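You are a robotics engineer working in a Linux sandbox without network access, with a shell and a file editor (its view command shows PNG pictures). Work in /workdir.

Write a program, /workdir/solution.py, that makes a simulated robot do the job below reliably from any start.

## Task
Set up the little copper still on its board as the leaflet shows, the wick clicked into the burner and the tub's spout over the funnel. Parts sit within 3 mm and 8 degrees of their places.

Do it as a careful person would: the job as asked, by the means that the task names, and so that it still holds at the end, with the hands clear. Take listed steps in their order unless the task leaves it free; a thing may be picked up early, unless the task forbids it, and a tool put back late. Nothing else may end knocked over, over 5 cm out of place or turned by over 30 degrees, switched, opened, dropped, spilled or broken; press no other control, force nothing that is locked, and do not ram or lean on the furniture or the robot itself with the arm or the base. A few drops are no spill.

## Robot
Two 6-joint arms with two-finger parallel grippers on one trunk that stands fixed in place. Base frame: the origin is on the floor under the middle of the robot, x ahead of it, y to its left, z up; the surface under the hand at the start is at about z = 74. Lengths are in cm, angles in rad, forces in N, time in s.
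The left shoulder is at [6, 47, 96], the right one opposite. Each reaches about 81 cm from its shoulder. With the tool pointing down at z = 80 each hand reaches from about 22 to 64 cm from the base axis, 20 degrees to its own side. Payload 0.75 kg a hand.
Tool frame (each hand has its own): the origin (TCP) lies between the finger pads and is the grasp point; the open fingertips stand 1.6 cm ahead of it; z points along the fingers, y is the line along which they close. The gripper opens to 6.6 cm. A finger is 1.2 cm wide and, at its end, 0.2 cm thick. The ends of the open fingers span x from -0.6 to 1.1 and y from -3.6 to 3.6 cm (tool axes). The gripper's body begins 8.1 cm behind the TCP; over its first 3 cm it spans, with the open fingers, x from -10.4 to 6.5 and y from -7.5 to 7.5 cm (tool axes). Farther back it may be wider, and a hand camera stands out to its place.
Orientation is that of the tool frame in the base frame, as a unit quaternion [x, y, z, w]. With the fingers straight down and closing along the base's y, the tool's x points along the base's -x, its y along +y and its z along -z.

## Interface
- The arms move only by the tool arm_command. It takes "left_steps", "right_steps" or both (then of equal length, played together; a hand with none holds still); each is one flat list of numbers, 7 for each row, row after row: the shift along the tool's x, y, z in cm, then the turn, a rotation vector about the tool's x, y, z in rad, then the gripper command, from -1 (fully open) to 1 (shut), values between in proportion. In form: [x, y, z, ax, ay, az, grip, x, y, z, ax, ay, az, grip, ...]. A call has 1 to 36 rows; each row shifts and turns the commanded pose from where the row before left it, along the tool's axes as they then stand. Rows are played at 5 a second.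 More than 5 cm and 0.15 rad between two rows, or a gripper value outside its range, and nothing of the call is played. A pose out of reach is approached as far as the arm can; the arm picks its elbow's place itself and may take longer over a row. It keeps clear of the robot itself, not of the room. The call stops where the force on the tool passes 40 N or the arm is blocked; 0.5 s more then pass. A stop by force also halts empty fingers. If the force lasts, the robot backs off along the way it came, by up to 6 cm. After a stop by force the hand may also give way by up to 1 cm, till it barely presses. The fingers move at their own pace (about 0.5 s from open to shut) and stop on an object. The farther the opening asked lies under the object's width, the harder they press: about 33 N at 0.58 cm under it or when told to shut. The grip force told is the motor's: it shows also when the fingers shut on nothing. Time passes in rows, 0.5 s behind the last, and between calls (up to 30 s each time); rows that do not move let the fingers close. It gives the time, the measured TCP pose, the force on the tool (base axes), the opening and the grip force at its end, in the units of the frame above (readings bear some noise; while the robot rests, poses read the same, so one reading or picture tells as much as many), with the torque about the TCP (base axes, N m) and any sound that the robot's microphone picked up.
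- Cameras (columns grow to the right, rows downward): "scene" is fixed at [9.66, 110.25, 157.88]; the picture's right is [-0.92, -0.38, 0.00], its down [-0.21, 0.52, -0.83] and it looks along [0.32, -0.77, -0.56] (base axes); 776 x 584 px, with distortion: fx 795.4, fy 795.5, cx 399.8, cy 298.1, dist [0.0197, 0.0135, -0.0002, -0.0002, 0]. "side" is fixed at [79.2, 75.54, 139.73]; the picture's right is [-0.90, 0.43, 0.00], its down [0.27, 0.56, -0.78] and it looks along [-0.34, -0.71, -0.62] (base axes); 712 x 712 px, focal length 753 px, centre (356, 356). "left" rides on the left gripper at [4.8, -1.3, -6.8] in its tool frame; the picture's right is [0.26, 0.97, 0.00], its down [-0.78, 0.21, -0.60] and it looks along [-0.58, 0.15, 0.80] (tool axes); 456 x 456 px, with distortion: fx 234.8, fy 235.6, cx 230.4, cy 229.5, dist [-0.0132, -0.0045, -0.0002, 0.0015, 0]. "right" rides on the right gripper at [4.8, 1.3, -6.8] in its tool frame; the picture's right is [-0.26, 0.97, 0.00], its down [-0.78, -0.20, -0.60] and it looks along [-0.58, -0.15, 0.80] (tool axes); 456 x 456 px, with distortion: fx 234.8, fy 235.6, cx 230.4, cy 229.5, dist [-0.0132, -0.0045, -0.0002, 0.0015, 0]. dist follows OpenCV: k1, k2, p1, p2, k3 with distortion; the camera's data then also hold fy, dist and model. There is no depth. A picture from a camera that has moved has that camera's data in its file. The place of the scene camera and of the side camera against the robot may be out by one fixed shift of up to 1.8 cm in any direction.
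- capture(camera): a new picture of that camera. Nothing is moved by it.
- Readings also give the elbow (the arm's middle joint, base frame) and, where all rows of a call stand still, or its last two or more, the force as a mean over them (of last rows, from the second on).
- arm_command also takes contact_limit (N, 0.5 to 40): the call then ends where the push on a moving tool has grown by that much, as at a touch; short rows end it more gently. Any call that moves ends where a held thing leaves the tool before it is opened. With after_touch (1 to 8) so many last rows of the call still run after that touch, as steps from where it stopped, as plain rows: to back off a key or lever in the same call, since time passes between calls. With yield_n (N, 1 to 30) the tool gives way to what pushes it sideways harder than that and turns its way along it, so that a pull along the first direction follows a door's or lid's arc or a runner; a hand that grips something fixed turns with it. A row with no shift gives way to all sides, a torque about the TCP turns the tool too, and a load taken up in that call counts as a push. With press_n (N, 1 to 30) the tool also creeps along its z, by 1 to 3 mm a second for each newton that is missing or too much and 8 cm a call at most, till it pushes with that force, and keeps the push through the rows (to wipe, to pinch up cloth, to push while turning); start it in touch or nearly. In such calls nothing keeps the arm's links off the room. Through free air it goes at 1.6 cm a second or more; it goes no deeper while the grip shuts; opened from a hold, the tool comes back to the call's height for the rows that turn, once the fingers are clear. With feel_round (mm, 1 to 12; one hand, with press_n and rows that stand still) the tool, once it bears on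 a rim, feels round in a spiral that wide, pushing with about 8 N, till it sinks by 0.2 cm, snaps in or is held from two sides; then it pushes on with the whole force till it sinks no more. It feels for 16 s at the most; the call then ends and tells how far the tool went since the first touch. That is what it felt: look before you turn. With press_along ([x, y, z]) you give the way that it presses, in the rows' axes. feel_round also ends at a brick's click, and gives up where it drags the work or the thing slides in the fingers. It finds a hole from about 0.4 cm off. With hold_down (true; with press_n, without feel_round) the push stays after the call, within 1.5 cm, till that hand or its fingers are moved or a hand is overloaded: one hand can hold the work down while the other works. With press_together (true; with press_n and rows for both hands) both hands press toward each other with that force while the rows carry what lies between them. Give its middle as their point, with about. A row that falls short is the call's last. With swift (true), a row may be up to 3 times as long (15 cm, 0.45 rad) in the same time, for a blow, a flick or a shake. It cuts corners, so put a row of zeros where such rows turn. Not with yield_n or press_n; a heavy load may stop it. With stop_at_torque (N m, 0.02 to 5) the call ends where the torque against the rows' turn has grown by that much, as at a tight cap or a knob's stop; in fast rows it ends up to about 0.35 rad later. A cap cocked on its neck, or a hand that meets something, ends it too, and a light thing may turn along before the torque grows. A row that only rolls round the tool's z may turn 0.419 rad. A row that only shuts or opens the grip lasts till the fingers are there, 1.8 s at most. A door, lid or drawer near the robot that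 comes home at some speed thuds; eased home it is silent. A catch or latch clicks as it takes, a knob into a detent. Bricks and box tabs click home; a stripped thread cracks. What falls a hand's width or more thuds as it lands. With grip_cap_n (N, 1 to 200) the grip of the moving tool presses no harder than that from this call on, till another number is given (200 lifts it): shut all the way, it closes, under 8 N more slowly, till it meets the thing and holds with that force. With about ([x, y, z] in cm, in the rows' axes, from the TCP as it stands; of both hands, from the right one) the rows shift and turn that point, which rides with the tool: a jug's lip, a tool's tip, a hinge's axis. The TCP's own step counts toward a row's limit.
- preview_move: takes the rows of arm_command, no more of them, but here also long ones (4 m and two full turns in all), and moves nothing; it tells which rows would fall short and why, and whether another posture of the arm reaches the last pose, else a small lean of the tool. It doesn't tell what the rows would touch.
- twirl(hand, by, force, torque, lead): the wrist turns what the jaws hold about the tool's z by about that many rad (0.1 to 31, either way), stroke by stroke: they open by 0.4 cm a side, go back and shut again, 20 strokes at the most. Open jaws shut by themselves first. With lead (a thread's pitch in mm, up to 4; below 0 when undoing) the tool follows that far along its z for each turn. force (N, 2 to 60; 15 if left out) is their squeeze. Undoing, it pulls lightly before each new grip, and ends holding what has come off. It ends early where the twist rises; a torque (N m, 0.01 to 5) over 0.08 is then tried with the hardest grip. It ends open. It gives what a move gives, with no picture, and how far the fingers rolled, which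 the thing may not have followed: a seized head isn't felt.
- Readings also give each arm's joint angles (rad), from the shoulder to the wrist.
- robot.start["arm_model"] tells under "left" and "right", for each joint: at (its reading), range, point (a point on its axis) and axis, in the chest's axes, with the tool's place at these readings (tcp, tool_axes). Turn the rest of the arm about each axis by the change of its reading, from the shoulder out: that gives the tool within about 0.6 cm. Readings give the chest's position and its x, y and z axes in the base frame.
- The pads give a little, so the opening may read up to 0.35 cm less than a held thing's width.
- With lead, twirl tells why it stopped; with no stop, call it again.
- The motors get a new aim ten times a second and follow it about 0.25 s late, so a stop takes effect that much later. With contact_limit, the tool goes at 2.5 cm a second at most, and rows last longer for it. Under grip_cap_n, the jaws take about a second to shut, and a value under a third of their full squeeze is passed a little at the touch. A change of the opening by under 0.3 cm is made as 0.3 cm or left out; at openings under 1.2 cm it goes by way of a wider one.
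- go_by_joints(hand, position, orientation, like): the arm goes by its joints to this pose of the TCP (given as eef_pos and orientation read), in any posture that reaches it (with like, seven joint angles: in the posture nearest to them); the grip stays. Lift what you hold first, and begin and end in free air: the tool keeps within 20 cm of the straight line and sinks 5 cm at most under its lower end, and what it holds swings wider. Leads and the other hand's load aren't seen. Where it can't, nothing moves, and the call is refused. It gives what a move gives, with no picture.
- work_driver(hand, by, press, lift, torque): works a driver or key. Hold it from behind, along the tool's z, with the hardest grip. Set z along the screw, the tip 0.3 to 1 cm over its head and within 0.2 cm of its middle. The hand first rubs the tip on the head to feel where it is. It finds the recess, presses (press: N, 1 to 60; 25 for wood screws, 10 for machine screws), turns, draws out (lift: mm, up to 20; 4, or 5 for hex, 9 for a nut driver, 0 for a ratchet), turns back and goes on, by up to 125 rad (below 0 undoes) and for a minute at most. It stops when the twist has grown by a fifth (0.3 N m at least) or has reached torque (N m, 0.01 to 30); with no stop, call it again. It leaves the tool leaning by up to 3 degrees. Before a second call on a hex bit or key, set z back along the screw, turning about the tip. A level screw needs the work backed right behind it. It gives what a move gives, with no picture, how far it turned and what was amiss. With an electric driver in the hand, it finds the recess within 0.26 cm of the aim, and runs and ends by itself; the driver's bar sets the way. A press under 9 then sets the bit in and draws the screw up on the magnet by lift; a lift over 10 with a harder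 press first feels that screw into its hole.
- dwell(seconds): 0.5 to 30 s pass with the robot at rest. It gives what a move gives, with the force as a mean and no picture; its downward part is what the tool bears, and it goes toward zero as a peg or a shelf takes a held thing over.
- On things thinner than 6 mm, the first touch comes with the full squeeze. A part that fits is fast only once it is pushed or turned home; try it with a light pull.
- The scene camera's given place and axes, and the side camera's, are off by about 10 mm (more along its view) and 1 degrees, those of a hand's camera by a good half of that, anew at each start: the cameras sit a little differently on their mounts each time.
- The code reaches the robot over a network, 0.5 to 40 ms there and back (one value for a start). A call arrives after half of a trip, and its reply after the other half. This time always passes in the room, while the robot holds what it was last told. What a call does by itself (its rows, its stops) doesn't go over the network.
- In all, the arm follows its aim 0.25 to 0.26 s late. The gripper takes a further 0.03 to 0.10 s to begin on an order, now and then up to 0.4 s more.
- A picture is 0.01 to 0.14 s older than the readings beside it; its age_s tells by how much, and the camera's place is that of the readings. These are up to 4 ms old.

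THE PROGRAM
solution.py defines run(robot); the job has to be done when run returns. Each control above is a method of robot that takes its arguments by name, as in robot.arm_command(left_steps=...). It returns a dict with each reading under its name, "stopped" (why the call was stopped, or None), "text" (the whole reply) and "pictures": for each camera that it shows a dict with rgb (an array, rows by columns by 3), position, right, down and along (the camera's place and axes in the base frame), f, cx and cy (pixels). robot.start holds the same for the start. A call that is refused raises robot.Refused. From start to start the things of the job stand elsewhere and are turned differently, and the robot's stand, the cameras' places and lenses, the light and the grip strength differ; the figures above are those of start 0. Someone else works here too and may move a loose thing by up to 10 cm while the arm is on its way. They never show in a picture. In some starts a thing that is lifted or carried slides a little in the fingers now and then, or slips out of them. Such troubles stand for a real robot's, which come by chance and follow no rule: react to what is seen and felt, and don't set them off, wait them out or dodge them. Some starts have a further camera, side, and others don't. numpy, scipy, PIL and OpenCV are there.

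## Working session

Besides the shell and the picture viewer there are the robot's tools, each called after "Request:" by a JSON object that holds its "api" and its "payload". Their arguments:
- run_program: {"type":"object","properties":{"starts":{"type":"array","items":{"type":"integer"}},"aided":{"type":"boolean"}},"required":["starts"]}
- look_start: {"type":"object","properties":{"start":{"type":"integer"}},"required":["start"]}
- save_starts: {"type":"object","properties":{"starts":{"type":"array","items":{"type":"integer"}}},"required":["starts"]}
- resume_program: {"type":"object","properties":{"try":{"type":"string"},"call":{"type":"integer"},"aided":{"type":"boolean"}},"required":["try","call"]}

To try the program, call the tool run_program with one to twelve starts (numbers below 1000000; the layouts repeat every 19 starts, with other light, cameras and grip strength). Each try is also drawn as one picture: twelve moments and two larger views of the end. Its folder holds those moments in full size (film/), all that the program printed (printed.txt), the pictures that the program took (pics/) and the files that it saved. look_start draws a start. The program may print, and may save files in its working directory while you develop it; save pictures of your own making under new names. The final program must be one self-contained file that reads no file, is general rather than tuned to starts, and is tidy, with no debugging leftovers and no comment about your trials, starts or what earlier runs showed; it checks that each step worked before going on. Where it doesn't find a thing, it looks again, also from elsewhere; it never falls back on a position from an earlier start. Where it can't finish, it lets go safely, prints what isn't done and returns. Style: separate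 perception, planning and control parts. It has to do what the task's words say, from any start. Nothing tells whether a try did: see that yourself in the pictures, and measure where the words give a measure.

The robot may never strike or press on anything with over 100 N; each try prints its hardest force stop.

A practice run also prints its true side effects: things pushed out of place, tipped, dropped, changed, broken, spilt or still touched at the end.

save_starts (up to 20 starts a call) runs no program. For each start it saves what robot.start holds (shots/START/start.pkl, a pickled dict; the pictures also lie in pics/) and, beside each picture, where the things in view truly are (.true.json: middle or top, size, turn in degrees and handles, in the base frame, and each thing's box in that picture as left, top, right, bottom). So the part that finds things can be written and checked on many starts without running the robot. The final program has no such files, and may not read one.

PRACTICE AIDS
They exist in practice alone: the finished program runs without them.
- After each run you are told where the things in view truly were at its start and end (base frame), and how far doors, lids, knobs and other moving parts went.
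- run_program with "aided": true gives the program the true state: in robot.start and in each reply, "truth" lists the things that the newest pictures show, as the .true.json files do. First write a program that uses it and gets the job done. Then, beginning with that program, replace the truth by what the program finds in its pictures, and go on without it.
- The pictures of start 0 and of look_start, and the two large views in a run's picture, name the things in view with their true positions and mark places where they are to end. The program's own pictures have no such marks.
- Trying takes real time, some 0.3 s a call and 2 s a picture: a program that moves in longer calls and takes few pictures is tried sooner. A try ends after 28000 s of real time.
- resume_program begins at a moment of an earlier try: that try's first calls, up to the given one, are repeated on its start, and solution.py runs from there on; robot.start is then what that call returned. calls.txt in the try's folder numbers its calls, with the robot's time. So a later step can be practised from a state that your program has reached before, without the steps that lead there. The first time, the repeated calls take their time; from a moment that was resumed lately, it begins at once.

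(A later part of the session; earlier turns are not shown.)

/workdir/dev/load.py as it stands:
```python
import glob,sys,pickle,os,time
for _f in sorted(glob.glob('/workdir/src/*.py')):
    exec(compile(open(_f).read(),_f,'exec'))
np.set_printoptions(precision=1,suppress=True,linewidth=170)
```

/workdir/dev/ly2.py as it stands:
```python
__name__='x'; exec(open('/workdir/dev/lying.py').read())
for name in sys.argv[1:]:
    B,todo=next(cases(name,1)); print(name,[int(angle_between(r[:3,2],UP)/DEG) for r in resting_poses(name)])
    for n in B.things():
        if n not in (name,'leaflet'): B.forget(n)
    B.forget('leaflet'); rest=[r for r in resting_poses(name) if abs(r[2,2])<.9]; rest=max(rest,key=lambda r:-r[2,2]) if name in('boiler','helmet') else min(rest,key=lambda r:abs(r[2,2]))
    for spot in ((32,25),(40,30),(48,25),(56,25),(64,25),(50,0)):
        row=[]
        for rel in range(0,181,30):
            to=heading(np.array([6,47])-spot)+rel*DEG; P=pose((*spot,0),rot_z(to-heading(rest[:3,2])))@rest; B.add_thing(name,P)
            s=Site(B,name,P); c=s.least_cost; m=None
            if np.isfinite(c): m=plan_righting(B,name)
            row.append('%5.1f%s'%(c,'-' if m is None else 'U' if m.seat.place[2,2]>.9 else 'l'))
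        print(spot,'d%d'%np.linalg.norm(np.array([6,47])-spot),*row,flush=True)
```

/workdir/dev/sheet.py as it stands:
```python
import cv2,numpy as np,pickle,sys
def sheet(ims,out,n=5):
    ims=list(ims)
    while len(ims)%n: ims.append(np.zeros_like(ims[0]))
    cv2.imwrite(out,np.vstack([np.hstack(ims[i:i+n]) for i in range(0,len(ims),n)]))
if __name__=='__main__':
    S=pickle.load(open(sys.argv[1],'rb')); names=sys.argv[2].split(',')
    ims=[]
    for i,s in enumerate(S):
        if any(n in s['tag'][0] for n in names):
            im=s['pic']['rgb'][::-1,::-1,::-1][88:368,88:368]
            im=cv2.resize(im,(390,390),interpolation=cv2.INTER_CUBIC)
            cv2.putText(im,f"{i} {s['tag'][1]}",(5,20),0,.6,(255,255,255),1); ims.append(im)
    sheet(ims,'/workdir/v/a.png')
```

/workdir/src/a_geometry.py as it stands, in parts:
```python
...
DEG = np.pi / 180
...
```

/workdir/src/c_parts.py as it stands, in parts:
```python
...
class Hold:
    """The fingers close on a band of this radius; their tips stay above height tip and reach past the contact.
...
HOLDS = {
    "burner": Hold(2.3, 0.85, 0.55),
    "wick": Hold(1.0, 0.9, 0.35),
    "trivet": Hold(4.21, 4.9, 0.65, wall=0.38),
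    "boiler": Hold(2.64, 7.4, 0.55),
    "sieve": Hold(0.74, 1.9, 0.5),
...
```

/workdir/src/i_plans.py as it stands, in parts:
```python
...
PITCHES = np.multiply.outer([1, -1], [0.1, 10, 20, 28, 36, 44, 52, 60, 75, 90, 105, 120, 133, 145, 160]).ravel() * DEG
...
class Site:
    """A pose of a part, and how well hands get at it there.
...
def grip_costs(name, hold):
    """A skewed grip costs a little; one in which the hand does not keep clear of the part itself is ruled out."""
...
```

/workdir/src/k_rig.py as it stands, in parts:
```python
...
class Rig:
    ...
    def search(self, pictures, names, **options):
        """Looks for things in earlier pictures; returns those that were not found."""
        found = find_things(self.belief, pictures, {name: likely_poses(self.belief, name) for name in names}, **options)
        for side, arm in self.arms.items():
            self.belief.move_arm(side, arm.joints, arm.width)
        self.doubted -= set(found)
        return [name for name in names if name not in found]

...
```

```bash
cd /workdir
sed -i "s/B.forget('leaflet'); /B.add_thing('leaflet',pose((85,10,74),rot_z(-90*DEG))); /" dev/ly2.py
export OMP_NUM_THREADS=1 OPENBLAS_NUM_THREADS=1; (timeout 500 python dev/ly2.py trivet helmet > /tmp/l1.txt 2>&1 &) ; timeout 500 python dev/ly2.py tub coil > /tmp/l2.txt 2>&1; sleep 20; cat /tmp/l1.txt /tmp/l2.txt
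python - <<'F'
exec(open('/workdir/dev/util.py').read())
for name,h in [(n,HOLDS[n]) for n in('tub','trivet','boiler')]+[('boiler',Hold(2.64,t,r)) for t,r in ((7.6,.5),(7.8,.45),(8.0,.4))]:
    c=grip_costs(name,h); print(name,h.tip,[int(round(p/DEG)) for p,x in zip(PITCHES,c) if np.isfinite(x).any()])
F
```

```text
trivet [90, 0, 179]
(32, 25) d34   inf-   inf-   inf-   inf-   3.2U   3.2U   3.9U
(40, 30) d38   inf-   inf-   inf-   2.3U   3.2U   4.1U   inf-
(48, 25) d47   6.2U   inf-   2.4U   2.3U   5.2U   inf-   inf-
(56, 25) d54   5.9U   2.8U   2.5U   3.5U   inf-   inf-   inf-
(64, 25) d62   6.1U   2.6U   2.3U   7.5U   inf-   inf-   inf-
(50, 0) d64   6.6U   4.0U   3.5U   6.7U   2.6U   2.4U   7.9U
helmet [179, 56, 0, 90, 119]
(32, 25) d34   inf-   inf-   inf-   inf-   2.7U   2.1U   2.1U
(40, 30) d38   9.2l   4.8l   2.5U   2.3U   2.2U   2.1U   2.1U
tub [90, 0, 90, 179]
(32, 25) d34   inf-   inf-   inf-   inf-   3.5U   5.8U   inf-
(40, 30) d38   inf-   inf-   inf-   3.5U   3.4U   inf-   inf-
(48, 25) d47   9.9U   inf-   3.7U   3.5U   inf-   inf-   inf-
(56, 25) d54   9.1U   3.9U   3.7U   6.0U   inf-   inf-   inf-
(64, 25) d62   9.5U   3.9U   3.7U   inf-   inf-   inf-   inf-
(50, 0) d64   9.6U   4.6U   3.9U   8.7U   4.4U   3.8U   inf-
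coil [0, 93, 126, 179]
(32, 25) d34   5.6l   inf-   inf-   3.9U   2.1U   0.6U   0.6U
(40, 30) d38   1.1U   0.7U   0.6U   0.8U   0.7U   0.6U   0.6U
(48, 25) d47   0.3U   0.4U   0.5U   0.7U   0.7U   0.8U   1.0U
(56, 25) d54   0.3U   0.2U   0.4U   1.0U   2.9U   7.9U   inf-
(64, 25) d62   0.0U   0.2U   1.1U   3.9U   8.5U   inf-   inf-
(50, 0) d64   0.0U   0.1U   0.2U   0.0U   0.1U   1.4U   4.9U
tub 6.3 [0, 10, 20, 28, 36, 44, 0, -10, -20]
trivet 4.9 [0, 10, 20, 28, 36, 44, 52, 0, -10, -20, -28]
boiler 7.4 [0, 10, 20, 28, 36, 44, 52, 60, 75, 90, 0, -10, -20, -28, -36, -44, -52, -60, -75]
boiler 7.6 [0, 10, 20, 28, 36, 44, 52, 60, 75, 90, 0, -10, -20, -28, -36, -44, -52, -60, -75]
boiler 7.8 [0, 10, 20, 28, 36, 44, 52, 60, 75, 90, 0, -10, -20, -28, -36, -44, -52, -60, -75]
boiler 8.0 [0, 10, 20, 28, 36, 44, 52, 60, 75, 90, 0, -10, -20, -28, -36, -44, -52, -60, -75, -90]
```

```bash
cd /workdir
python - <<'F'
import re,glob,numpy as np
rows=[]
for f in sorted(glob.glob('/workdir/runs/0[4-6]*/log.txt')):
    cur=None
    for l in open(f):
        m=re.search(r' insert (\w+) seat\((\w+)',l)
        if m and 'TROUBLE' not in l:
            if cur: rows.append(cur+['retry'])
            cur=[m[1],[],f.split('/')[-2]] if m[2]!='None' else None
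        m=re.search(r'lower h\S+ lack \[(.*?)\] tilt \[(.*?)\]',l)
        if m and cur: cur[1].append((np.hypot(*np.array(m[1].split(),float)[:2]),np.hypot(*np.array(m[2].split(),float)[:2])))
        if cur and (' release ' in l or 'TROUBLE' in l): rows.append(cur+['in' if 'release' in l else 'trouble']); cur=None
print(len(rows),{k:sum(r[3]==k for r in rows) for k in('in','retry','trouble')})
for r in rows:
    if r[1] and (max(a for a,b in r[1])>.33 or max(b for a,b in r[1])>6): print(r[2],r[0],r[3],' '.join('%.2f/%.0f'%x for x in r[1]))
F
grep -n "def apply" -A8 src/a_geometry.py; grep -n "def pose" -A8 src/a_geometry.py;  grep -n "def upright" -A3 src/a_geometry.py; grep -n "import" src/a_geometry.py; head -12 src/a_geometry.py
```

```text
762 {'in': 741, 'retry': 18, 'trouble': 3}
043_start15 thermometer in 0.16/2 0.19/2 0.28/1 0.42/4
98:def apply(a, points):
99-    """Points given in frame a, as seen from outside; many poses give many sets of points."""
100-    origin = a[:3, 3] if a.ndim == 2 else a[..., None, :3, 3]
101-    return np.asarray(points, float) @ np.swapaxes(a[..., :3, :3], -1, -2) + origin
102-
103-
104-def shifted(a, shift):
105-    return pose(a[..., :3, 3] + shift, a[..., :3, :3])
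106-
88:def pose(position=(0, 0, 0), rotation=np.eye(3)):
89-    result = np.zeros(np.broadcast_shapes(np.shape(position)[:-1], np.shape(rotation)[:-2]) + (4, 4))
90-    result[..., :3, :3], result[..., :3, 3], result[..., 3, 3] = rotation, position, 1
91-    return result
92-
93-
94-def inverse(a):
95-    return np.linalg.inv(a)
96-
127:def upright(place):
128-    return place[2, 2] > 0.97
129-
130-
9:from collections import Counter
10:from contextlib import contextmanager, suppress
11:from copy import copy
12:from dataclasses import dataclass, replace
13:from functools import cache, cached_property
14:from itertools import combinations, islice, product, takewhile
16:import cv2
17:import numpy as np
18:from scipy.sparse.csgraph import dijkstra
19:from scipy.spatial import ConvexHull, cKDTree
20:from scipy.spatial.transform import Rotation
"""Sets up the little copper still on its board.

Perception fits the edges of the kit's shapes to the hand cameras' pictures; one Kalman filter keeps the things' poses
together with the arms' and the cameras' errors. Planning picks for each part a hand, a grip, if need be a stop on the
way, and a view from which the other hand's camera watches it go in. Control moves the soft arms in small steps, looks
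after each one, and reports what did not work; the job then finds the things again and goes on from what it sees.
"""

from collections import Counter
from contextlib import contextmanager, suppress
from copy import copy
from dataclasses import dataclass, replace
```

```bash
cd /workdir && md5sum solution.py dev/final_060.py && wc -l src/*.py solution.py && ls dev
```

```text
1fd83125f98b626e0d8d6a61d67ae15a  solution.py
1fd83125f98b626e0d8d6a61d67ae15a  dev/final_060.py
   154 src/a_geometry.py
   177 src/b_shapes.py
   265 src/c_parts.py
   170 src/d_picture.py
   149 src/e_belief.py
   166 src/f_tracker.py
   295 src/g_finder.py
   144 src/h_space.py
   547 src/i_plans.py
   137 src/j_arm.py
   188 src/k_rig.py
   259 src/l_skills.py
   138 src/m_job.py
  2800 solution.py
  5589 total
__pycache__
all.sh
around.py
ba1.pkl
ba1.py
ba2.pkl
ba2.py
ba3.pkl
ba3.py
base0.py
bias.py
both.sh
build.sh
cal1.py
cal2.py
cal3.py
col.pkl
dr.py
ed.py
ev.py
final_041.py
final_055.py
final_060.py
fing.pkl
fing1.py
fing2.pkl
fing2.py
fitspout.py
handbox.txt
handview.py
harness.py
hist.py
ident.py
judge.py
k1.py
kin.py
lab.pkl
lastpics.py
layouts.pkl
lg.sh
lg2.sh
lib.py
load.py
ly2.py
lying.py
mem.py
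mem2.py
models0.py
montage.py
moves.py
noise.py
partlib.py
parts.txt
parts_fit.txt
pert.py
plot.py
reach.py
s1.py
see.py
sheet.py
show2.py
st.py
st2.py
stat_place.py
stat_true.py
strip.py
stub_drop.py
stub_truth.py
t1.py
t10.py
t11.py
t12.py
t13.py
t14.py
t15.py
t16.py
t17.py
t18.py
t19.py
t2.py
t20.py
t21.py
t22.py
t23.py
t24.py
t3.py
t4.py
t418.py
t5.py
t6.py
t7.py
t8.py
t9.py
t9b.py
tr1.py
tr2.py
tr3.py
tug.py
util.py
w1.py
w2.py
w3.py
wk.pkl
wk0.py
wk1.py
wk10.py
wk11.py
wk2.py
wk2_0.pkl
wk2_1.pkl
wk3.py
wk4.py
wk5.py
wk5_0.pkl
wk5_1.pkl
wk6.py
wk7.py
wk8.py
wk9.py
wt.py
```

```bash
cd /workdir && cat src/i_plans.py
```

```text
# =====================================================================================
# Planning: how to hold a part, where to set it down on the way, and from where to look
# =====================================================================================

HOVER = 2.5
PITCHES = np.multiply.outer([1, -1], [0.1, 10, 20, 28, 36, 44, 52, 60, 75, 90, 105, 120, 133, 145, 160]).ravel() * DEG
TURNS = np.arange(0, 360, 10) * DEG
FAIR_COST = 6.5


def seat_pose(belief, seat):
    """Where a seat is now; the tub's points along the board, and the pipe's lies between its two sockets."""
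    place = belief.pose(seat.base) @ seat.place
    if seat is SEATS["tub"]:
        return pose(place[:3, 3], belief.pose("board")[:3, :3])
    if seat is SEATS["pipe"]:
        short, long = apply(belief.pose("helmet"), (0, 0, 2.51)), apply(belief.pose("coil"), (0, 0, 7.21))
        return pose((short + long) / 2, rot_z(heading(long - short)))
    return place


def misplacement(name, goal, place):
    """The shift and the turn that would bring a part to a goal; a round part may be turned anyhow about its axis."""
    if name in KEYED:
        return difference(goal, place)
    return np.r_[goal[:3, 3] - place[:3, 3], rot_log(rot_onto(goal[:3, 2], place[:3, 2]))]


def seat_error(belief, name, seat):
    return misplacement(name, seat_pose(belief, seat), belief.pose(name))


def sits_on(belief, name, seat):
    error = seat_error(belief, name, seat)
    return (np.linalg.norm(error[:2]) < 0.35 and -0.35 - seat.early < error[2] < 0.35
            and np.linalg.norm(error[3:5]) < 6 * DEG and abs(error[5]) < 4 * DEG)


def likely_poses(belief, name):
    """Where a lost thing may well be: in the holder, where it was last seen, or on its seat if it was lost there."""
    poses = [belief.pose("holder") @ IN_HOLDER[name]] if name in IN_HOLDER else []
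    if name in belief.shape:
        poses.append(belief.pose(name))
        if name in SEATS and np.linalg.norm(seat_error(belief, name, SEATS[name])[:2]) < 2:
            poses.append(seat_pose(belief, SEATS[name]))
    return poses


def foreseen(belief, name):
    """The belief as it will be when this part's turn has come."""
    belief = belief.branch()
    for earlier, seat in takewhile(lambda item: item[0] != name, SEATS.items()):
        belief.add_thing(earlier, seat_pose(belief, seat))
    return belief


def pull_to_plan(belief, name):
    """A small shift from a part's seat toward its place on the board, so that the seats' play does not add up."""
    offset = (seat_pose(foreseen(belief, name), SEATS[name]) - seat_pose(belief, SEATS[name]))[:3, 3] * (1, 1, 0)
    return unit(offset) * min(0.5 * np.linalg.norm(offset), 0.05)


class Site:
    """A pose of a part, and how well hands get at it there.

    depth is how far the part sits in its base, and rise is how far over the site a hand starts its way down.
    """

    def __init__(self, belief, name, place, depth=0.0, hold=None):
        self.name, self.place, self.belief, self.hold = name, place, belief.branch(), hold or HOLDS[name]
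        self.belief.add_thing(name, place)
        self.opening = self.hold.release_opening if depth else self.hold.approach_opening
        self.way = place[:3, 2] if self.hold.wall else UP
        foot = apply(place, part_points(name))[:, 2].min()
        self.rise = max(CRUISE - foot, depth + HOVER + 1) + HOVER * (1 - self.way[2])

    def before(self, tools, distance):
        """Tool poses on the way to these: a hand comes from above, but gets at a wall along the part's axis."""
        return shifted(tools, min(distance, HOVER) * self.way + max(distance - HOVER, 0) * UP)

    def rate(self, side, tools, eased=False):
        """What each tool pose costs, and its joints; eased limits are for a part that is in the hand already."""
        space = Space(self.belief, side, skip=[self.name])
        levels = np.array([space.linkage.solve(self.before(tools, gap)) for gap in (0, self.rise / 2, self.rise)])
        room = space.linkage.room(levels).min(0)
        fair = ((space.linkage.room(levels, eased).min(0) > 0.03) & (np.abs(levels[0] - levels[2]).max(1) < 1.3)
                & (tools[:, 2, 2] < -0.3) & (np.abs(tools[:, 2, 1]) < 0.55 + 0.15 * eased))
        spare, least = np.where(fair, 1.0, -1.0), -0.1 * eased
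        checks = [(space, joints) for joints in levels]
        if not upright(self.place) and not eased:
            checks += [(Space(self.belief, side), space.linkage.solve(self.before(tools, gap)))
                       for gap in (1.2, 2.5, 4.5)]
        for space, joints in checks:
            free = spare > least
            if free.any():
                spare[free] = np.minimum(spare[free], space.clearance(joints[free], self.opening))
        lean = np.arctan2(-tools[:, 2, 0], -tools[:, 2, 2])
        stretch = np.maximum(1.15 - np.minimum(levels[0][:, 2], levels[2][:, 2]), 0)
        cramp = 12 * np.maximum(0.28 - room, 0) + 30 * np.maximum(0.1 - room, 0)
        cost = (6 * np.maximum(0.45 - spare, 0) + cramp + (1 + 3 * (self.name in KEYED)) * stretch
                + 8 * np.abs(tools[:, 2, 1]) + 0.15 * (levels[0][:, 3] ** 2 + levels[0][:, 5] ** 2)
                + ((lean - self.hold.lean) / 0.6) ** 2)
        return np.where(spare > least, cost, np.inf), levels[0]

    @cached_property
    def grips(self):
        """Tool poses by pitch, wall and bearing; then their costs and their joints, for each hand.

        A grip moves a little toward the fingertips where these would touch the table.
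        """
        tools = self.place @ part_grips(self.hold)
        tips = apply(tools, grid((-0.31, 0.69), (-self.opening / 2, self.opening / 2), [1.6]))[..., 2].min(-1)
        tools[..., 2, 3] += np.clip(TABLE + 0.22 - tips, 0, 0.15 if self.name == "wick" else 0.45)
        costs, joints = zip(*[self.rate(side, tools.reshape(-1, 4, 4)) for side in SIDES])
        costs = np.reshape(costs, (2, *tools.shape[:3])) + grip_costs(self.name, self.hold)
        for failed in self.belief.failed_grips.get(self.name, ()):
            costs += 0.8 * (np.linalg.norm((tools - failed)[..., :3, :] * (1, 1, 1, 0.1), axis=(-1, -2)) < 0.6)
        return tools, costs, np.reshape(joints, (*costs.shape, 6))

    @property
    def least_cost(self):
        return self.grips[1].min()

    @property
    def best_side(self):
        return SIDES[self.grips[1].reshape(2, -1).min(1).argmin()]


@dataclass
class Column:
    """A hand's way down to a tool pose at which it holds a part at a site."""
    side: str
    tool: np.ndarray
    site: Site

    def postures(self, belief):
        """From the top to the bottom."""
        tools = [self.site.before(self.tool, share * self.site.rise) for share in (1, 0.5, 0)]
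        return belief.linkage(self.side).solve(np.array(tools))

    @property
    def sight(self):
        """The level direction in which the hand's camera looks at the part."""
        return unit((self.tool[:3, 2] - self.tool[:3, 0]) * (1, 1, 0))

    def tool_now(self, belief):
        """The tool pose for the same hold on the part as it is now believed to be."""
        name, planned = self.site.name, self.site.place
        return nudged(planned, misplacement(name, belief.pose(name), planned)) @ inverse(planned) @ self.tool


def seat_site(belief, name, seat, hold=None):
    return Site(belief, name, shifted(seat_pose(belief, seat), seat.early * UP), seat.depth, hold)


@cache
def part_grips(hold):
    """Tool poses in a part's frame: by pitch, by skew or by the wall that is taken, and by bearing."""
    pitch, wall, skew, bearing = grid(PITCHES, (-1, 1) if hold.wall else (0,), hold.skews, TURNS).T
    axes = rot_z(bearing) @ rot_about(0, skew) @ tool_axes(0, pitch)
    height = hold.tip + hold.reach * np.abs(np.cos(pitch)) + 0.5 * np.abs(np.sin(pitch))
    contact = (hold.x, 0, 0) + np.outer(height, UP) + hold.radius * wall[:, None] * axes[..., 1]
    return pose(contact - axes @ (0.19, 0, 1.6 - hold.reach), axes).reshape(len(PITCHES), -1, len(TURNS), 4, 4)


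@cache
def grip_costs(name, hold):
    """A skewed grip costs a little; one in which the hand does not keep clear of the part itself is ruled out."""
    hand, signs, pads = hand_points("left")

    def keep_clear(grips):
        points = apply(grips, hand + np.outer(signs, (0, hold.width / 2 + 0.3, 0)))
        near = np.linalg.norm(points, axis=-1) < 13
        gaps = np.full(near.shape, np.inf)
        gaps[near] = distance_to(SHAPES[name], points[near])
        return (gaps > pads).all(1)

    skew = np.arcsin(np.clip(part_grips(hold)[..., 2, 1], -1, 1))
    clear = in_batches(keep_clear, part_grips(hold).reshape(-1, 4, 4)).reshape(skew.shape)
    return np.where(clear, np.abs(np.sin(2 * skew)) + 0.5 * np.abs(skew), np.inf)


def best_transfer(start, goal):
    """The cost and the column of the cheapest grip that suits both sites; a round part may turn on the way."""
    (tools, first, joints), (_, second, later) = start.grips, goal.grips
    costs = first[..., None] + second[..., None, :] + 0.4 * effort(joints[..., None, :], later[..., None, :, :])
    if start.name in KEYED:
        costs = np.where(np.eye(len(TURNS), dtype=bool), costs, np.inf)
    side, *grip, _ = np.unravel_index(costs.argmin(), costs.shape)
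    return costs.min(), Column(SIDES[side], tools[tuple(grip)], start)


def plan_press(belief):
    """The column down which the fingertips come onto the wick's collar, astride of its thin top."""
    site = Site(belief, "wick", belief.pose("wick"), hold=WICK_ASTRIDE)
    tools, costs, _ = site.grips
    if np.isinf(costs.min()):
        raise Trouble("no hand can press the wick")
    side, *grip = np.unravel_index(costs.argmin(), costs.shape)
    return Column(SIDES[side], tools[tuple(grip)], site)


def drop_columns(belief, name, hold, seat):
    """The columns down which a held part can go onto a seat as it lies in the hand now, and their costs; best first."""
    side, site = belief.parent[name], seat_site(belief, name, seat, hold)
    if seat.base is None:
        site = Site(belief, name, shifted(site.place, 0.25 * UP), hold=hold)
    turns = TURNS[:1] if name in KEYED else TURNS
    tools = site.place @ pose(rotation=rot_z(turns)) @ inverse(belief.value[name])
    costs, joints = site.rate(side, tools, eased=True)
    costs += 0.4 * effort(joints, belief.joints[side])
    if np.isinf(costs.min()):
        raise Trouble(f"the {name} cannot be set down there as it is held")
    order = np.argsort(costs)[:np.isfinite(costs).sum()]
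    return [(costs[index], Column(side, tools[index], site)) for index in order[spaced(rot_z(turns[order])[:, 0], 0.4)]]


def plan_drop(belief, name, hold, seat):
    return drop_columns(belief, name, hold, seat)[0][1]


def watch_wishes(belief, column, seat):
    """What the other hand's camera is asked to see while a part goes down a column."""
    return dict(target=seat_pose(belief, seat)[:3, 3] + seat.depth * UP, subjects=[column.site.name, seat.base],
                busy=column.postures(belief), across=column.sight)


def plan_watched_drop(belief, name, hold, seat):
    """The column to a seat that suits both the hand that holds the part and the camera that watches it."""
    if seat.base is None:
        return plan_drop(belief, name, hold, seat)
    least, chosen = np.inf, None
    for cost, column in drop_columns(belief, name, hold, seat)[:5]:
        if cost + 2.5 < least:
            view = plan_view(belief, other_side(column.side), **watch_wishes(belief, column, seat))[0]
            if cost + min(view, 9) < least:
                least, chosen = cost + min(view, 9), column
    return chosen


def free_spots(beliefs, name, sides):
    """Bare places on the table, those first that lie handy for these arms."""
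    taken = np.vstack([apply(belief.pose(other), part_points(other))[:, :2] for belief in beliefs
                       for other in belief.things() if other != name and belief.root(other) not in SIDES])
    spots = grid(np.arange(28.0, 66, 2), np.arange(-46.0, 56, 2))
    radius = np.percentile(np.linalg.norm(part_points(name)[:, :2], axis=1), 90)
    gap = cKDTree(taken).query(spots)[0] - radius
    cost = 0.7 * np.maximum(7 - gap, 0) + 0.02 * np.linalg.norm(spots - beliefs[0].pose(name)[:2, 3], axis=1)
    for side in sides:
        reach = np.linalg.norm(spots - Linkage.nominal(side).base[:2, 3], axis=1)
        cost += np.maximum(np.abs(reach - 42) - 7, 0) / 4 + np.maximum(reach - 68, 0) / 2
    usable = (gap > 1) & (beliefs[0].inland(spots) > radius + 2.5)
    return thinned(spots[usable][np.argsort(cost[usable])], 5)


def with_room(beliefs, name, seats):
    """Those of the seats at which a part keeps clear of the other things and of the table's edge."""
    def has_room(belief, seat):
        points = apply(seat_pose(belief, seat), part_points(name))
        obstacles = Space(belief, "left", skip=[name, seat.base]).obstacles
        return belief.inland(points).min() > 1.5 and spare_room(points[None], np.ones(len(points)), obstacles)[0] > 0

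    return [seat for seat in seats if all(has_room(belief, seat) for belief in beliefs)]


def table_seats(beliefs, name, spots, attitude):
    """Seats on the table for a part that is tilted like this, turned every way about the upright."""
    turns = TURNS[:1] if upright(attitude) and name not in KEYED else TURNS[::4]
    rest = on_table(name, attitude[None, :3, :3])[0]
    seats = [Seat(None, pose((*spot, 0), rot_z(turn)) @ rest) for spot in spots for turn in turns]
    return with_room(beliefs, name, seats)


def standing_seats(beliefs, name, spots):
    """Seats on which a part can wait upright."""
    if name == "pipe":
        return with_room(beliefs, name, PIPE_ASKEW)
    post = [THERMOMETER_POST] * (name == "thermometer" and not sits_on(beliefs[0], name, THERMOMETER_POST))
    return [] if name == "wick" else post + table_seats(beliefs, name, spots, pose())


def lying_seats(beliefs, name, spots):
    """Seats on which a part lies on its side.

    The top-heavy ones lie aslant, unless they come from upside down; the pipe lies flat, with the same face up.
    """
    now, rests = beliefs[0].pose(name)[2], resting_poses(name)
    rise = 0.5 if name in ("funnel", "thermometer") and now[2] > -0.3 else 0.2
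    misfits = -rests[:, 2, 1] * now[1] if name == "pipe" else np.abs(rests[:, 2, 2] - rise)
    return table_seats(beliefs, name, spots, rests[misfits.argmin()])


def plan_refuge(belief, name, hold, blind=False):
    """A free place for a held part: standing, lying, or just as it hangs in the hand, which is all that works blind."""
    where = [belief], name, free_spots([belief], name, [belief.parent[name]])[:8]
    steady = [] if blind else standing_seats(*where) + lying_seats(*where)
    for seat in steady + table_seats(*where, belief.pose(name)):
        with suppress(Trouble):
            plan_drop(belief, name, hold, seat)
            return seat
    raise Trouble(f"there is no place to set the {name} down")


@dataclass
class Move:
    """A part is taken at the foot of a column, and carried or dragged to a seat."""
    name: str
    column: Column
    seat: Seat
    dragged: bool = False


def present_site(belief, name):
    """Where a part is now; a small one that lies awkwardly is taken anyhow."""
    site = Site(belief, name, belief.pose(name))
    if name in ANYHOW and site.least_cost > (3 if name == "wick" else 2 * FAIR_COST) and not upright(site.place):
        return Site(belief, name, site.place, hold=ANYHOW[name])
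    return site


def best_stop(start, goals, seats, then, to_beat, suits=lambda site: True):
    """The move to that one of the seats from which the part gets on to a goal most easily, if it beats a cost."""
    belief, name, move = start.belief, start.name, None
    for seat in seats if np.isfinite(start.least_cost) else ():
        later = seat_site(then, name, seat)
        second = min(best_transfer(later, goal)[0] for goal in goals)
        if 1 + second < to_beat:
            stop = seat_site(belief, name, seat, start.hold)
            first, column = best_transfer(start, stop)
            if 1 + first < to_beat and suits(stop):
                to_beat, move = 1 + max(first, second), Move(name, column, seat)
        if to_beat < FAIR_COST - 1:
            break
    return move


def plan_stopover(belief, then, name, to_beat, suits=lambda site: True):
    """A move to a place from which the part gets to its own seat more easily, once things stand as in then.

    The less handy spots are tried only if there is no other way.
    """
    start, goal = present_site(belief, name), seat_site(then, name, SEATS[name])
    spots, move = free_spots([belief, then], name, {start.best_side, goal.best_side}), None
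    for some in (spots[:8], spots[8:18])[:1 + np.isinf(to_beat)]:
        where = [belief, then], name, some
        seats = standing_seats(*where) + ([] if start.place[2, 2] > 0.9 else lying_seats(*where))
        move = move or best_stop(start, [goal], seats, then, to_beat, suits)
    return move


def first_stop(start, seats):
    """The move to the first of these seats that the part can be brought to."""
    for seat in seats if np.isfinite(start.least_cost) else ():
        cost, column = best_transfer(start, seat_site(start.belief, start.name, seat))
        if cost < 2 * FAIR_COST:
            return Move(start.name, column, seat)
    return None


def plan_righting(belief, name):
    """A move that gets a fallen part onto its foot, if need be aslant, or lays it so that the next move can.

    Failing that, the part is only fetched to a handier place.
    """
    start = present_site(belief, name)
    where = [belief], name, free_spots([belief], name, [start.best_side])[:8]
    seats = standing_seats(*where)[:18]
    if name in ROCKS_UPRIGHT:
        seats += table_seats(*where, pose(rotation=rot_y(20 * DEG)))[:27]
    move = first_stop(start, seats)
    if move is None and seats:
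        move = best_stop(start, [seat_site(belief, name, seat) for seat in seats], lying_seats(*where), belief, np.inf)
    handier = takewhile(lambda seat: np.linalg.norm((seat.place - start.place)[:2, 3]) > 4,
                        table_seats(*where, start.place))
    return move or first_stop(start, handier)


def plan_unblocking(belief, name, others):
    """A move for one of the other parts that keeps the hands from this one."""
    def freed(belief):
        return present_site(belief, name).least_cost < 5

    for other in sorted(others, key=lambda other: np.linalg.norm((belief.pose(other) - belief.pose(name))[:3, 3]))[:3]:
        without = belief.branch()
        without.forget(other)
        if freed(without) and not freed(belief):
            move = plan_stopover(belief, foreseen(belief, other), other, np.inf, lambda site: freed(site.belief))
            if move:
                return move
    return None


def edge_grips(site, side):
    """Tool poses at which the fingertips pinch a part anywhere, and how squarely they meet its faces there."""
    dice, linkage = np.random.default_rng(len(site.belief.failed_grips.get(site.name, ()))), site.belief.linkage(side)
    bearing, pitch = dice.uniform((-0.6, 0.2), (0.6, 1.25), (30000, 2)).T
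    axes = tool_axes(heading(site.place[:3, 3] - linkage.base[:3, 3]) + bearing, pitch)
    tips = apply(site.place, dice.choice(part_points(site.name), len(axes)) + dice.normal(0, 0.4, (len(axes), 3)))
    tools = pose(tips - axes @ (0.19, 0, 1.4), axes)
    tools = tools[np.argsort(linkage.room(linkage.solve(tools), eased=True) < 0, kind="stable")[:3000]]
    steps = np.arange(-OPEN, OPEN, 0.1)
    lines = apply(inverse(site.place) @ tools, grid([0.19], steps, [1.4])).reshape(-1, 3)
    gaps = in_batches(lambda points: distance_to(SHAPES[site.name], points), lines, 20000).reshape(-1, len(steps))
    ends = np.c_[(gaps < 0.05).argmax(1), len(steps) - 1 - (gaps < 0.05)[:, ::-1].argmax(1)]
    near, far = (np.take_along_axis(gaps, np.clip(ends + (-out, out), 0, len(steps) - 1), 1) for out in (1, 4))
    squareness = np.where(np.ptp(steps[ends], axis=1) < OPEN - 0.6, (far - near).min(1) / 0.3, 0)
    return shifted(tools, steps[ends].mean(1)[:, None] * tools[:, :3, 1]), squareness


def edge_columns(site, side):
    """Yields the costs and the columns of the pinches that a hand can get at, the best first."""
    space, (tools, squareness) = Space(site.belief, side), edge_grips(site, side)
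    costs = site.rate(side, tools, eased=True)[0] + 30 * (1 - squareness) + 0.3 * (tools[:, 2, 3] - TABLE)
    for index in np.argsort(costs)[:np.isfinite(costs).sum()]:
        way_down = space.linkage.solve(shifted(tools[index], np.outer((0, 1.2, 2.5, 4.5), UP)))
        if squareness[index] > 0.72 and space.clearance(way_down, OPEN).min() > 0.05:
            yield costs[index], Column(side, tools[index], site)


def can_drag(column, shift):
    """Whether the part and the hand meet nothing on this way over the table."""
    site, shifts = column.site, np.linspace(0, shift, 7)
    space, points = Space(site.belief, column.side, skip=[site.name]), apply(site.place, part_points(site.name))
    spare = spare_room(points + shifts[:, None], np.full(len(points), 0.5), space.obstacles)
    postures = space.linkage.solve(shifted(column.tool, shifts))
    return spare.min() >= min(spare[0] - 0.05, 0) and space.clearance(postures, OPEN).min() > 0


def plan_drag(belief, name):
    """A move that drags a far part toward a shoulder, where it can be held properly."""
    site = Site(belief, name, belief.pose(name), hold=BY_THE_EDGE)
    inwards = np.array([(belief.linkage(side).base - site.place)[:3, 3] * (1, 1, 0) for side in SIDES])
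    if np.linalg.norm(inwards, axis=1).min() < 55:
        return None
    ways = [(cost - length * np.cos(turn), column, length * rot_z(turn) @ unit(inward))
            for side, inward in zip(SIDES, inwards) for cost, column in islice(edge_columns(site, side), 4)
            for length in (9, 6, 3.5) for turn in np.arange(-60, 61, 20) * DEG]
    return next((Move(name, column, Seat(None, shifted(site.place, shift)), dragged=True)
                 for _, column, shift in sorted(ways, key=lambda way: way[0]) if can_drag(column, shift)), None)


def plan_detour(belief, then, name, cost):
    """A move to a stop that beats the cost of the direct way; a fallen part that has none is righted first."""
    move = plan_stopover(belief, then, name, cost) if cost > FAIR_COST else None
    if move is None and np.isinf(cost) and not upright(belief.pose(name)):
        return plan_righting(belief, name)
    return move


def plan_clearing(belief, names):
    """A move for one of these later parts, if it has fallen over or if the growing still would wall it in."""
    for name in (name for name in names if name != "wick"):
        then, move = foreseen(belief, name), None
        later = Site(then, name, belief.pose(name))
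        if not upright(later.place):
            move = plan_detour(belief, then, name, best_transfer(later, seat_site(then, name, SEATS[name]))[0])
        elif name != "pipe" and np.linalg.norm(later.place[:2, 3] - belief.pose("board")[:2, 3]) < 30:
            if later.least_cost > 3.5 and later.least_cost > Site(belief, name, later.place).least_cost + 1.5:
                move = plan_stopover(belief, then, name, later.least_cost + 2)
        if move:
            return move
    return None


def plan_move(belief, todo):
    """The next move on the way to seating the first of these parts."""
    name, *later = todo
    move = plan_clearing(belief, later)
    if move:
        return move
    cost, column = best_transfer(Site(belief, name, belief.pose(name)), seat_site(belief, name, SEATS[name]))
    move = plan_detour(belief, belief, name, cost)
    if move is None and np.isinf(cost):
        move = plan_unblocking(belief, name, later) or plan_drag(belief, name)
        if move is None:
            raise Trouble(f"no hand can bring the {name} to its place")
    return move or Move(name, column, SEATS[name])


def plan_view(belief, side, target, subjects, busy=(), across=None, distance=20.0, slope=0.55):
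    """The cost and the joints of a free, slanting view of a point, best at a right angle to across.

    busy lists the postures of the other arm that must stay free; in the last one it may hide the point.
    """
    dice, linkage, mount = np.random.default_rng(0), belief.linkage(side), belief.value[side, "camera"][:3, 3]
    bearing, pitch, aside, stretch = dice.uniform((-np.pi, -0.1, 0.15, 0.8), (np.pi, 0.9, 0.55, 1.7), (6000, 4)).T
    axes = tool_axes(bearing, pitch)
    sights = np.einsum("nij,nj->ni", axes, unit(np.c_[-np.sin(aside), np.full(6000, -mount[1] / 9), np.cos(aside)]))
    eyes = target - distance * stretch[:, None] * sights
    joints = linkage.solve(pose(eyes - axes @ mount, axes))
    room = linkage.room(joints)
    costs = (6 * (stretch - 0.9) ** 2 + ((np.arcsin(-sights[:, 2]) - slope) / 0.3) ** 2 + 8 * np.maximum(0.3 - room, 0)
             + 0.15 * (joints[:, 3] ** 2 + joints[:, 5] ** 2) + 0.5 * effort(joints, belief.joints[side]))
    if across is not None:
        costs += 4 * np.cos(heading(sights) - heading(across)) ** 2
    costs[(room < 0.06) | (eyes[:, 2] < CRUISE + 3)] = np.inf
    space, seen = Space(belief, side, busy), belief.branch()
    if len(busy):
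        seen.joints[other_side(side)] = busy[-1]
    solids = seen.solids(skip=[name for name in seen.bodies() if name in subjects or name[0] == side])
    points = target + grid(*[(-1.5, 0, 1.5)] * 2, (0, 1))
    best, chosen = np.inf, None
    for batch in np.argsort(costs)[:min(480, np.isfinite(costs).sum()) // 24 * 24].reshape(-1, 24):
        if costs[batch[0]] > best:
            break
        for index in batch[space.clearance(joints[batch], OPEN, floor=CRUISE - 1.5) > 0.8]:
            if costs[index] < best:
                offsets = points - eyes[index]
                hidden = cast(solids, eyes[index], unit(offsets))[0] < np.linalg.norm(offsets, axis=1) - 2.5
                best, chosen = min((best, chosen), (costs[index] + 10 * hidden.mean(), index), key=lambda pair: pair[0])
    return best, None if chosen is None else joints[chosen]


class Survey:
    """Chooses views from above, each of which shows as much as it can of what has not been seen well."""

    SPOTS = grid(np.arange(26.0, 72, 2.5), np.arange(-47.0, 64, 2.5), [TABLE + 1.5])

    def __init__(self, seed=0):
        self.seen, self.dice = np.zeros(len(self.SPOTS)), np.random.default_rng(seed)

    def sight(self, belief, side):
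        """How well the hand's camera sees each spot, from 0 to 1."""
        view = belief.pose((side, "camera"))
        local, rays = apply(inverse(view), self.SPOTS), self.SPOTS - view[:3, 3]
        ranges = np.linalg.norm(rays, axis=1)
        plain = (np.abs(local[:, :2]) < 0.9 * local[:, 2:]).all(1) & (ranges < 60)
        plain[plain] = cast(belief.solids(skip=[(side, "palm")]), view[:3, 3], unit(rays[plain]))[0] > ranges[plain]
        wide = cv2.blur(plain.reshape(len(np.unique(self.SPOTS[:, 0])), -1).astype(float), (3, 3)).ravel()
        return wide ** 3 * np.minimum(40 / ranges, 1) ** 2

    def note(self, belief, side):
        self.seen += self.sight(belief, side)

    def next_view(self, belief, side):
        """The joints and the opening for the next picture, or None."""
        x, y, z, bearing, pitch = self.dice.uniform((32, 4, 100, -0.8, -0.3), (52, 56, 108, 0.8, 0.45), (150, 5)).T
        space, trial = Space(belief, side, [belief.joints[other_side(side)]]), belief.branch()
        postures = space.linkage.solve(pose(np.c_[x, -space.linkage.sign * y, z], tool_axes(bearing, pitch)))
        postures = postures[(space.linkage.room(postures) > 0.05) & (space.clearance(postures, OPEN) > 1.5)][:60]

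        def worth(view):
            trial.move_arm(side, *view)
            return self.sight(trial, side) @ np.exp(-1.5 * self.seen) * (1 - 0.1 * effort(view[0], belief.joints[side]))

        return max(zip(postures, self.dice.choice([1.0, 3.5, OPEN], len(postures))), key=worth, default=None)
```

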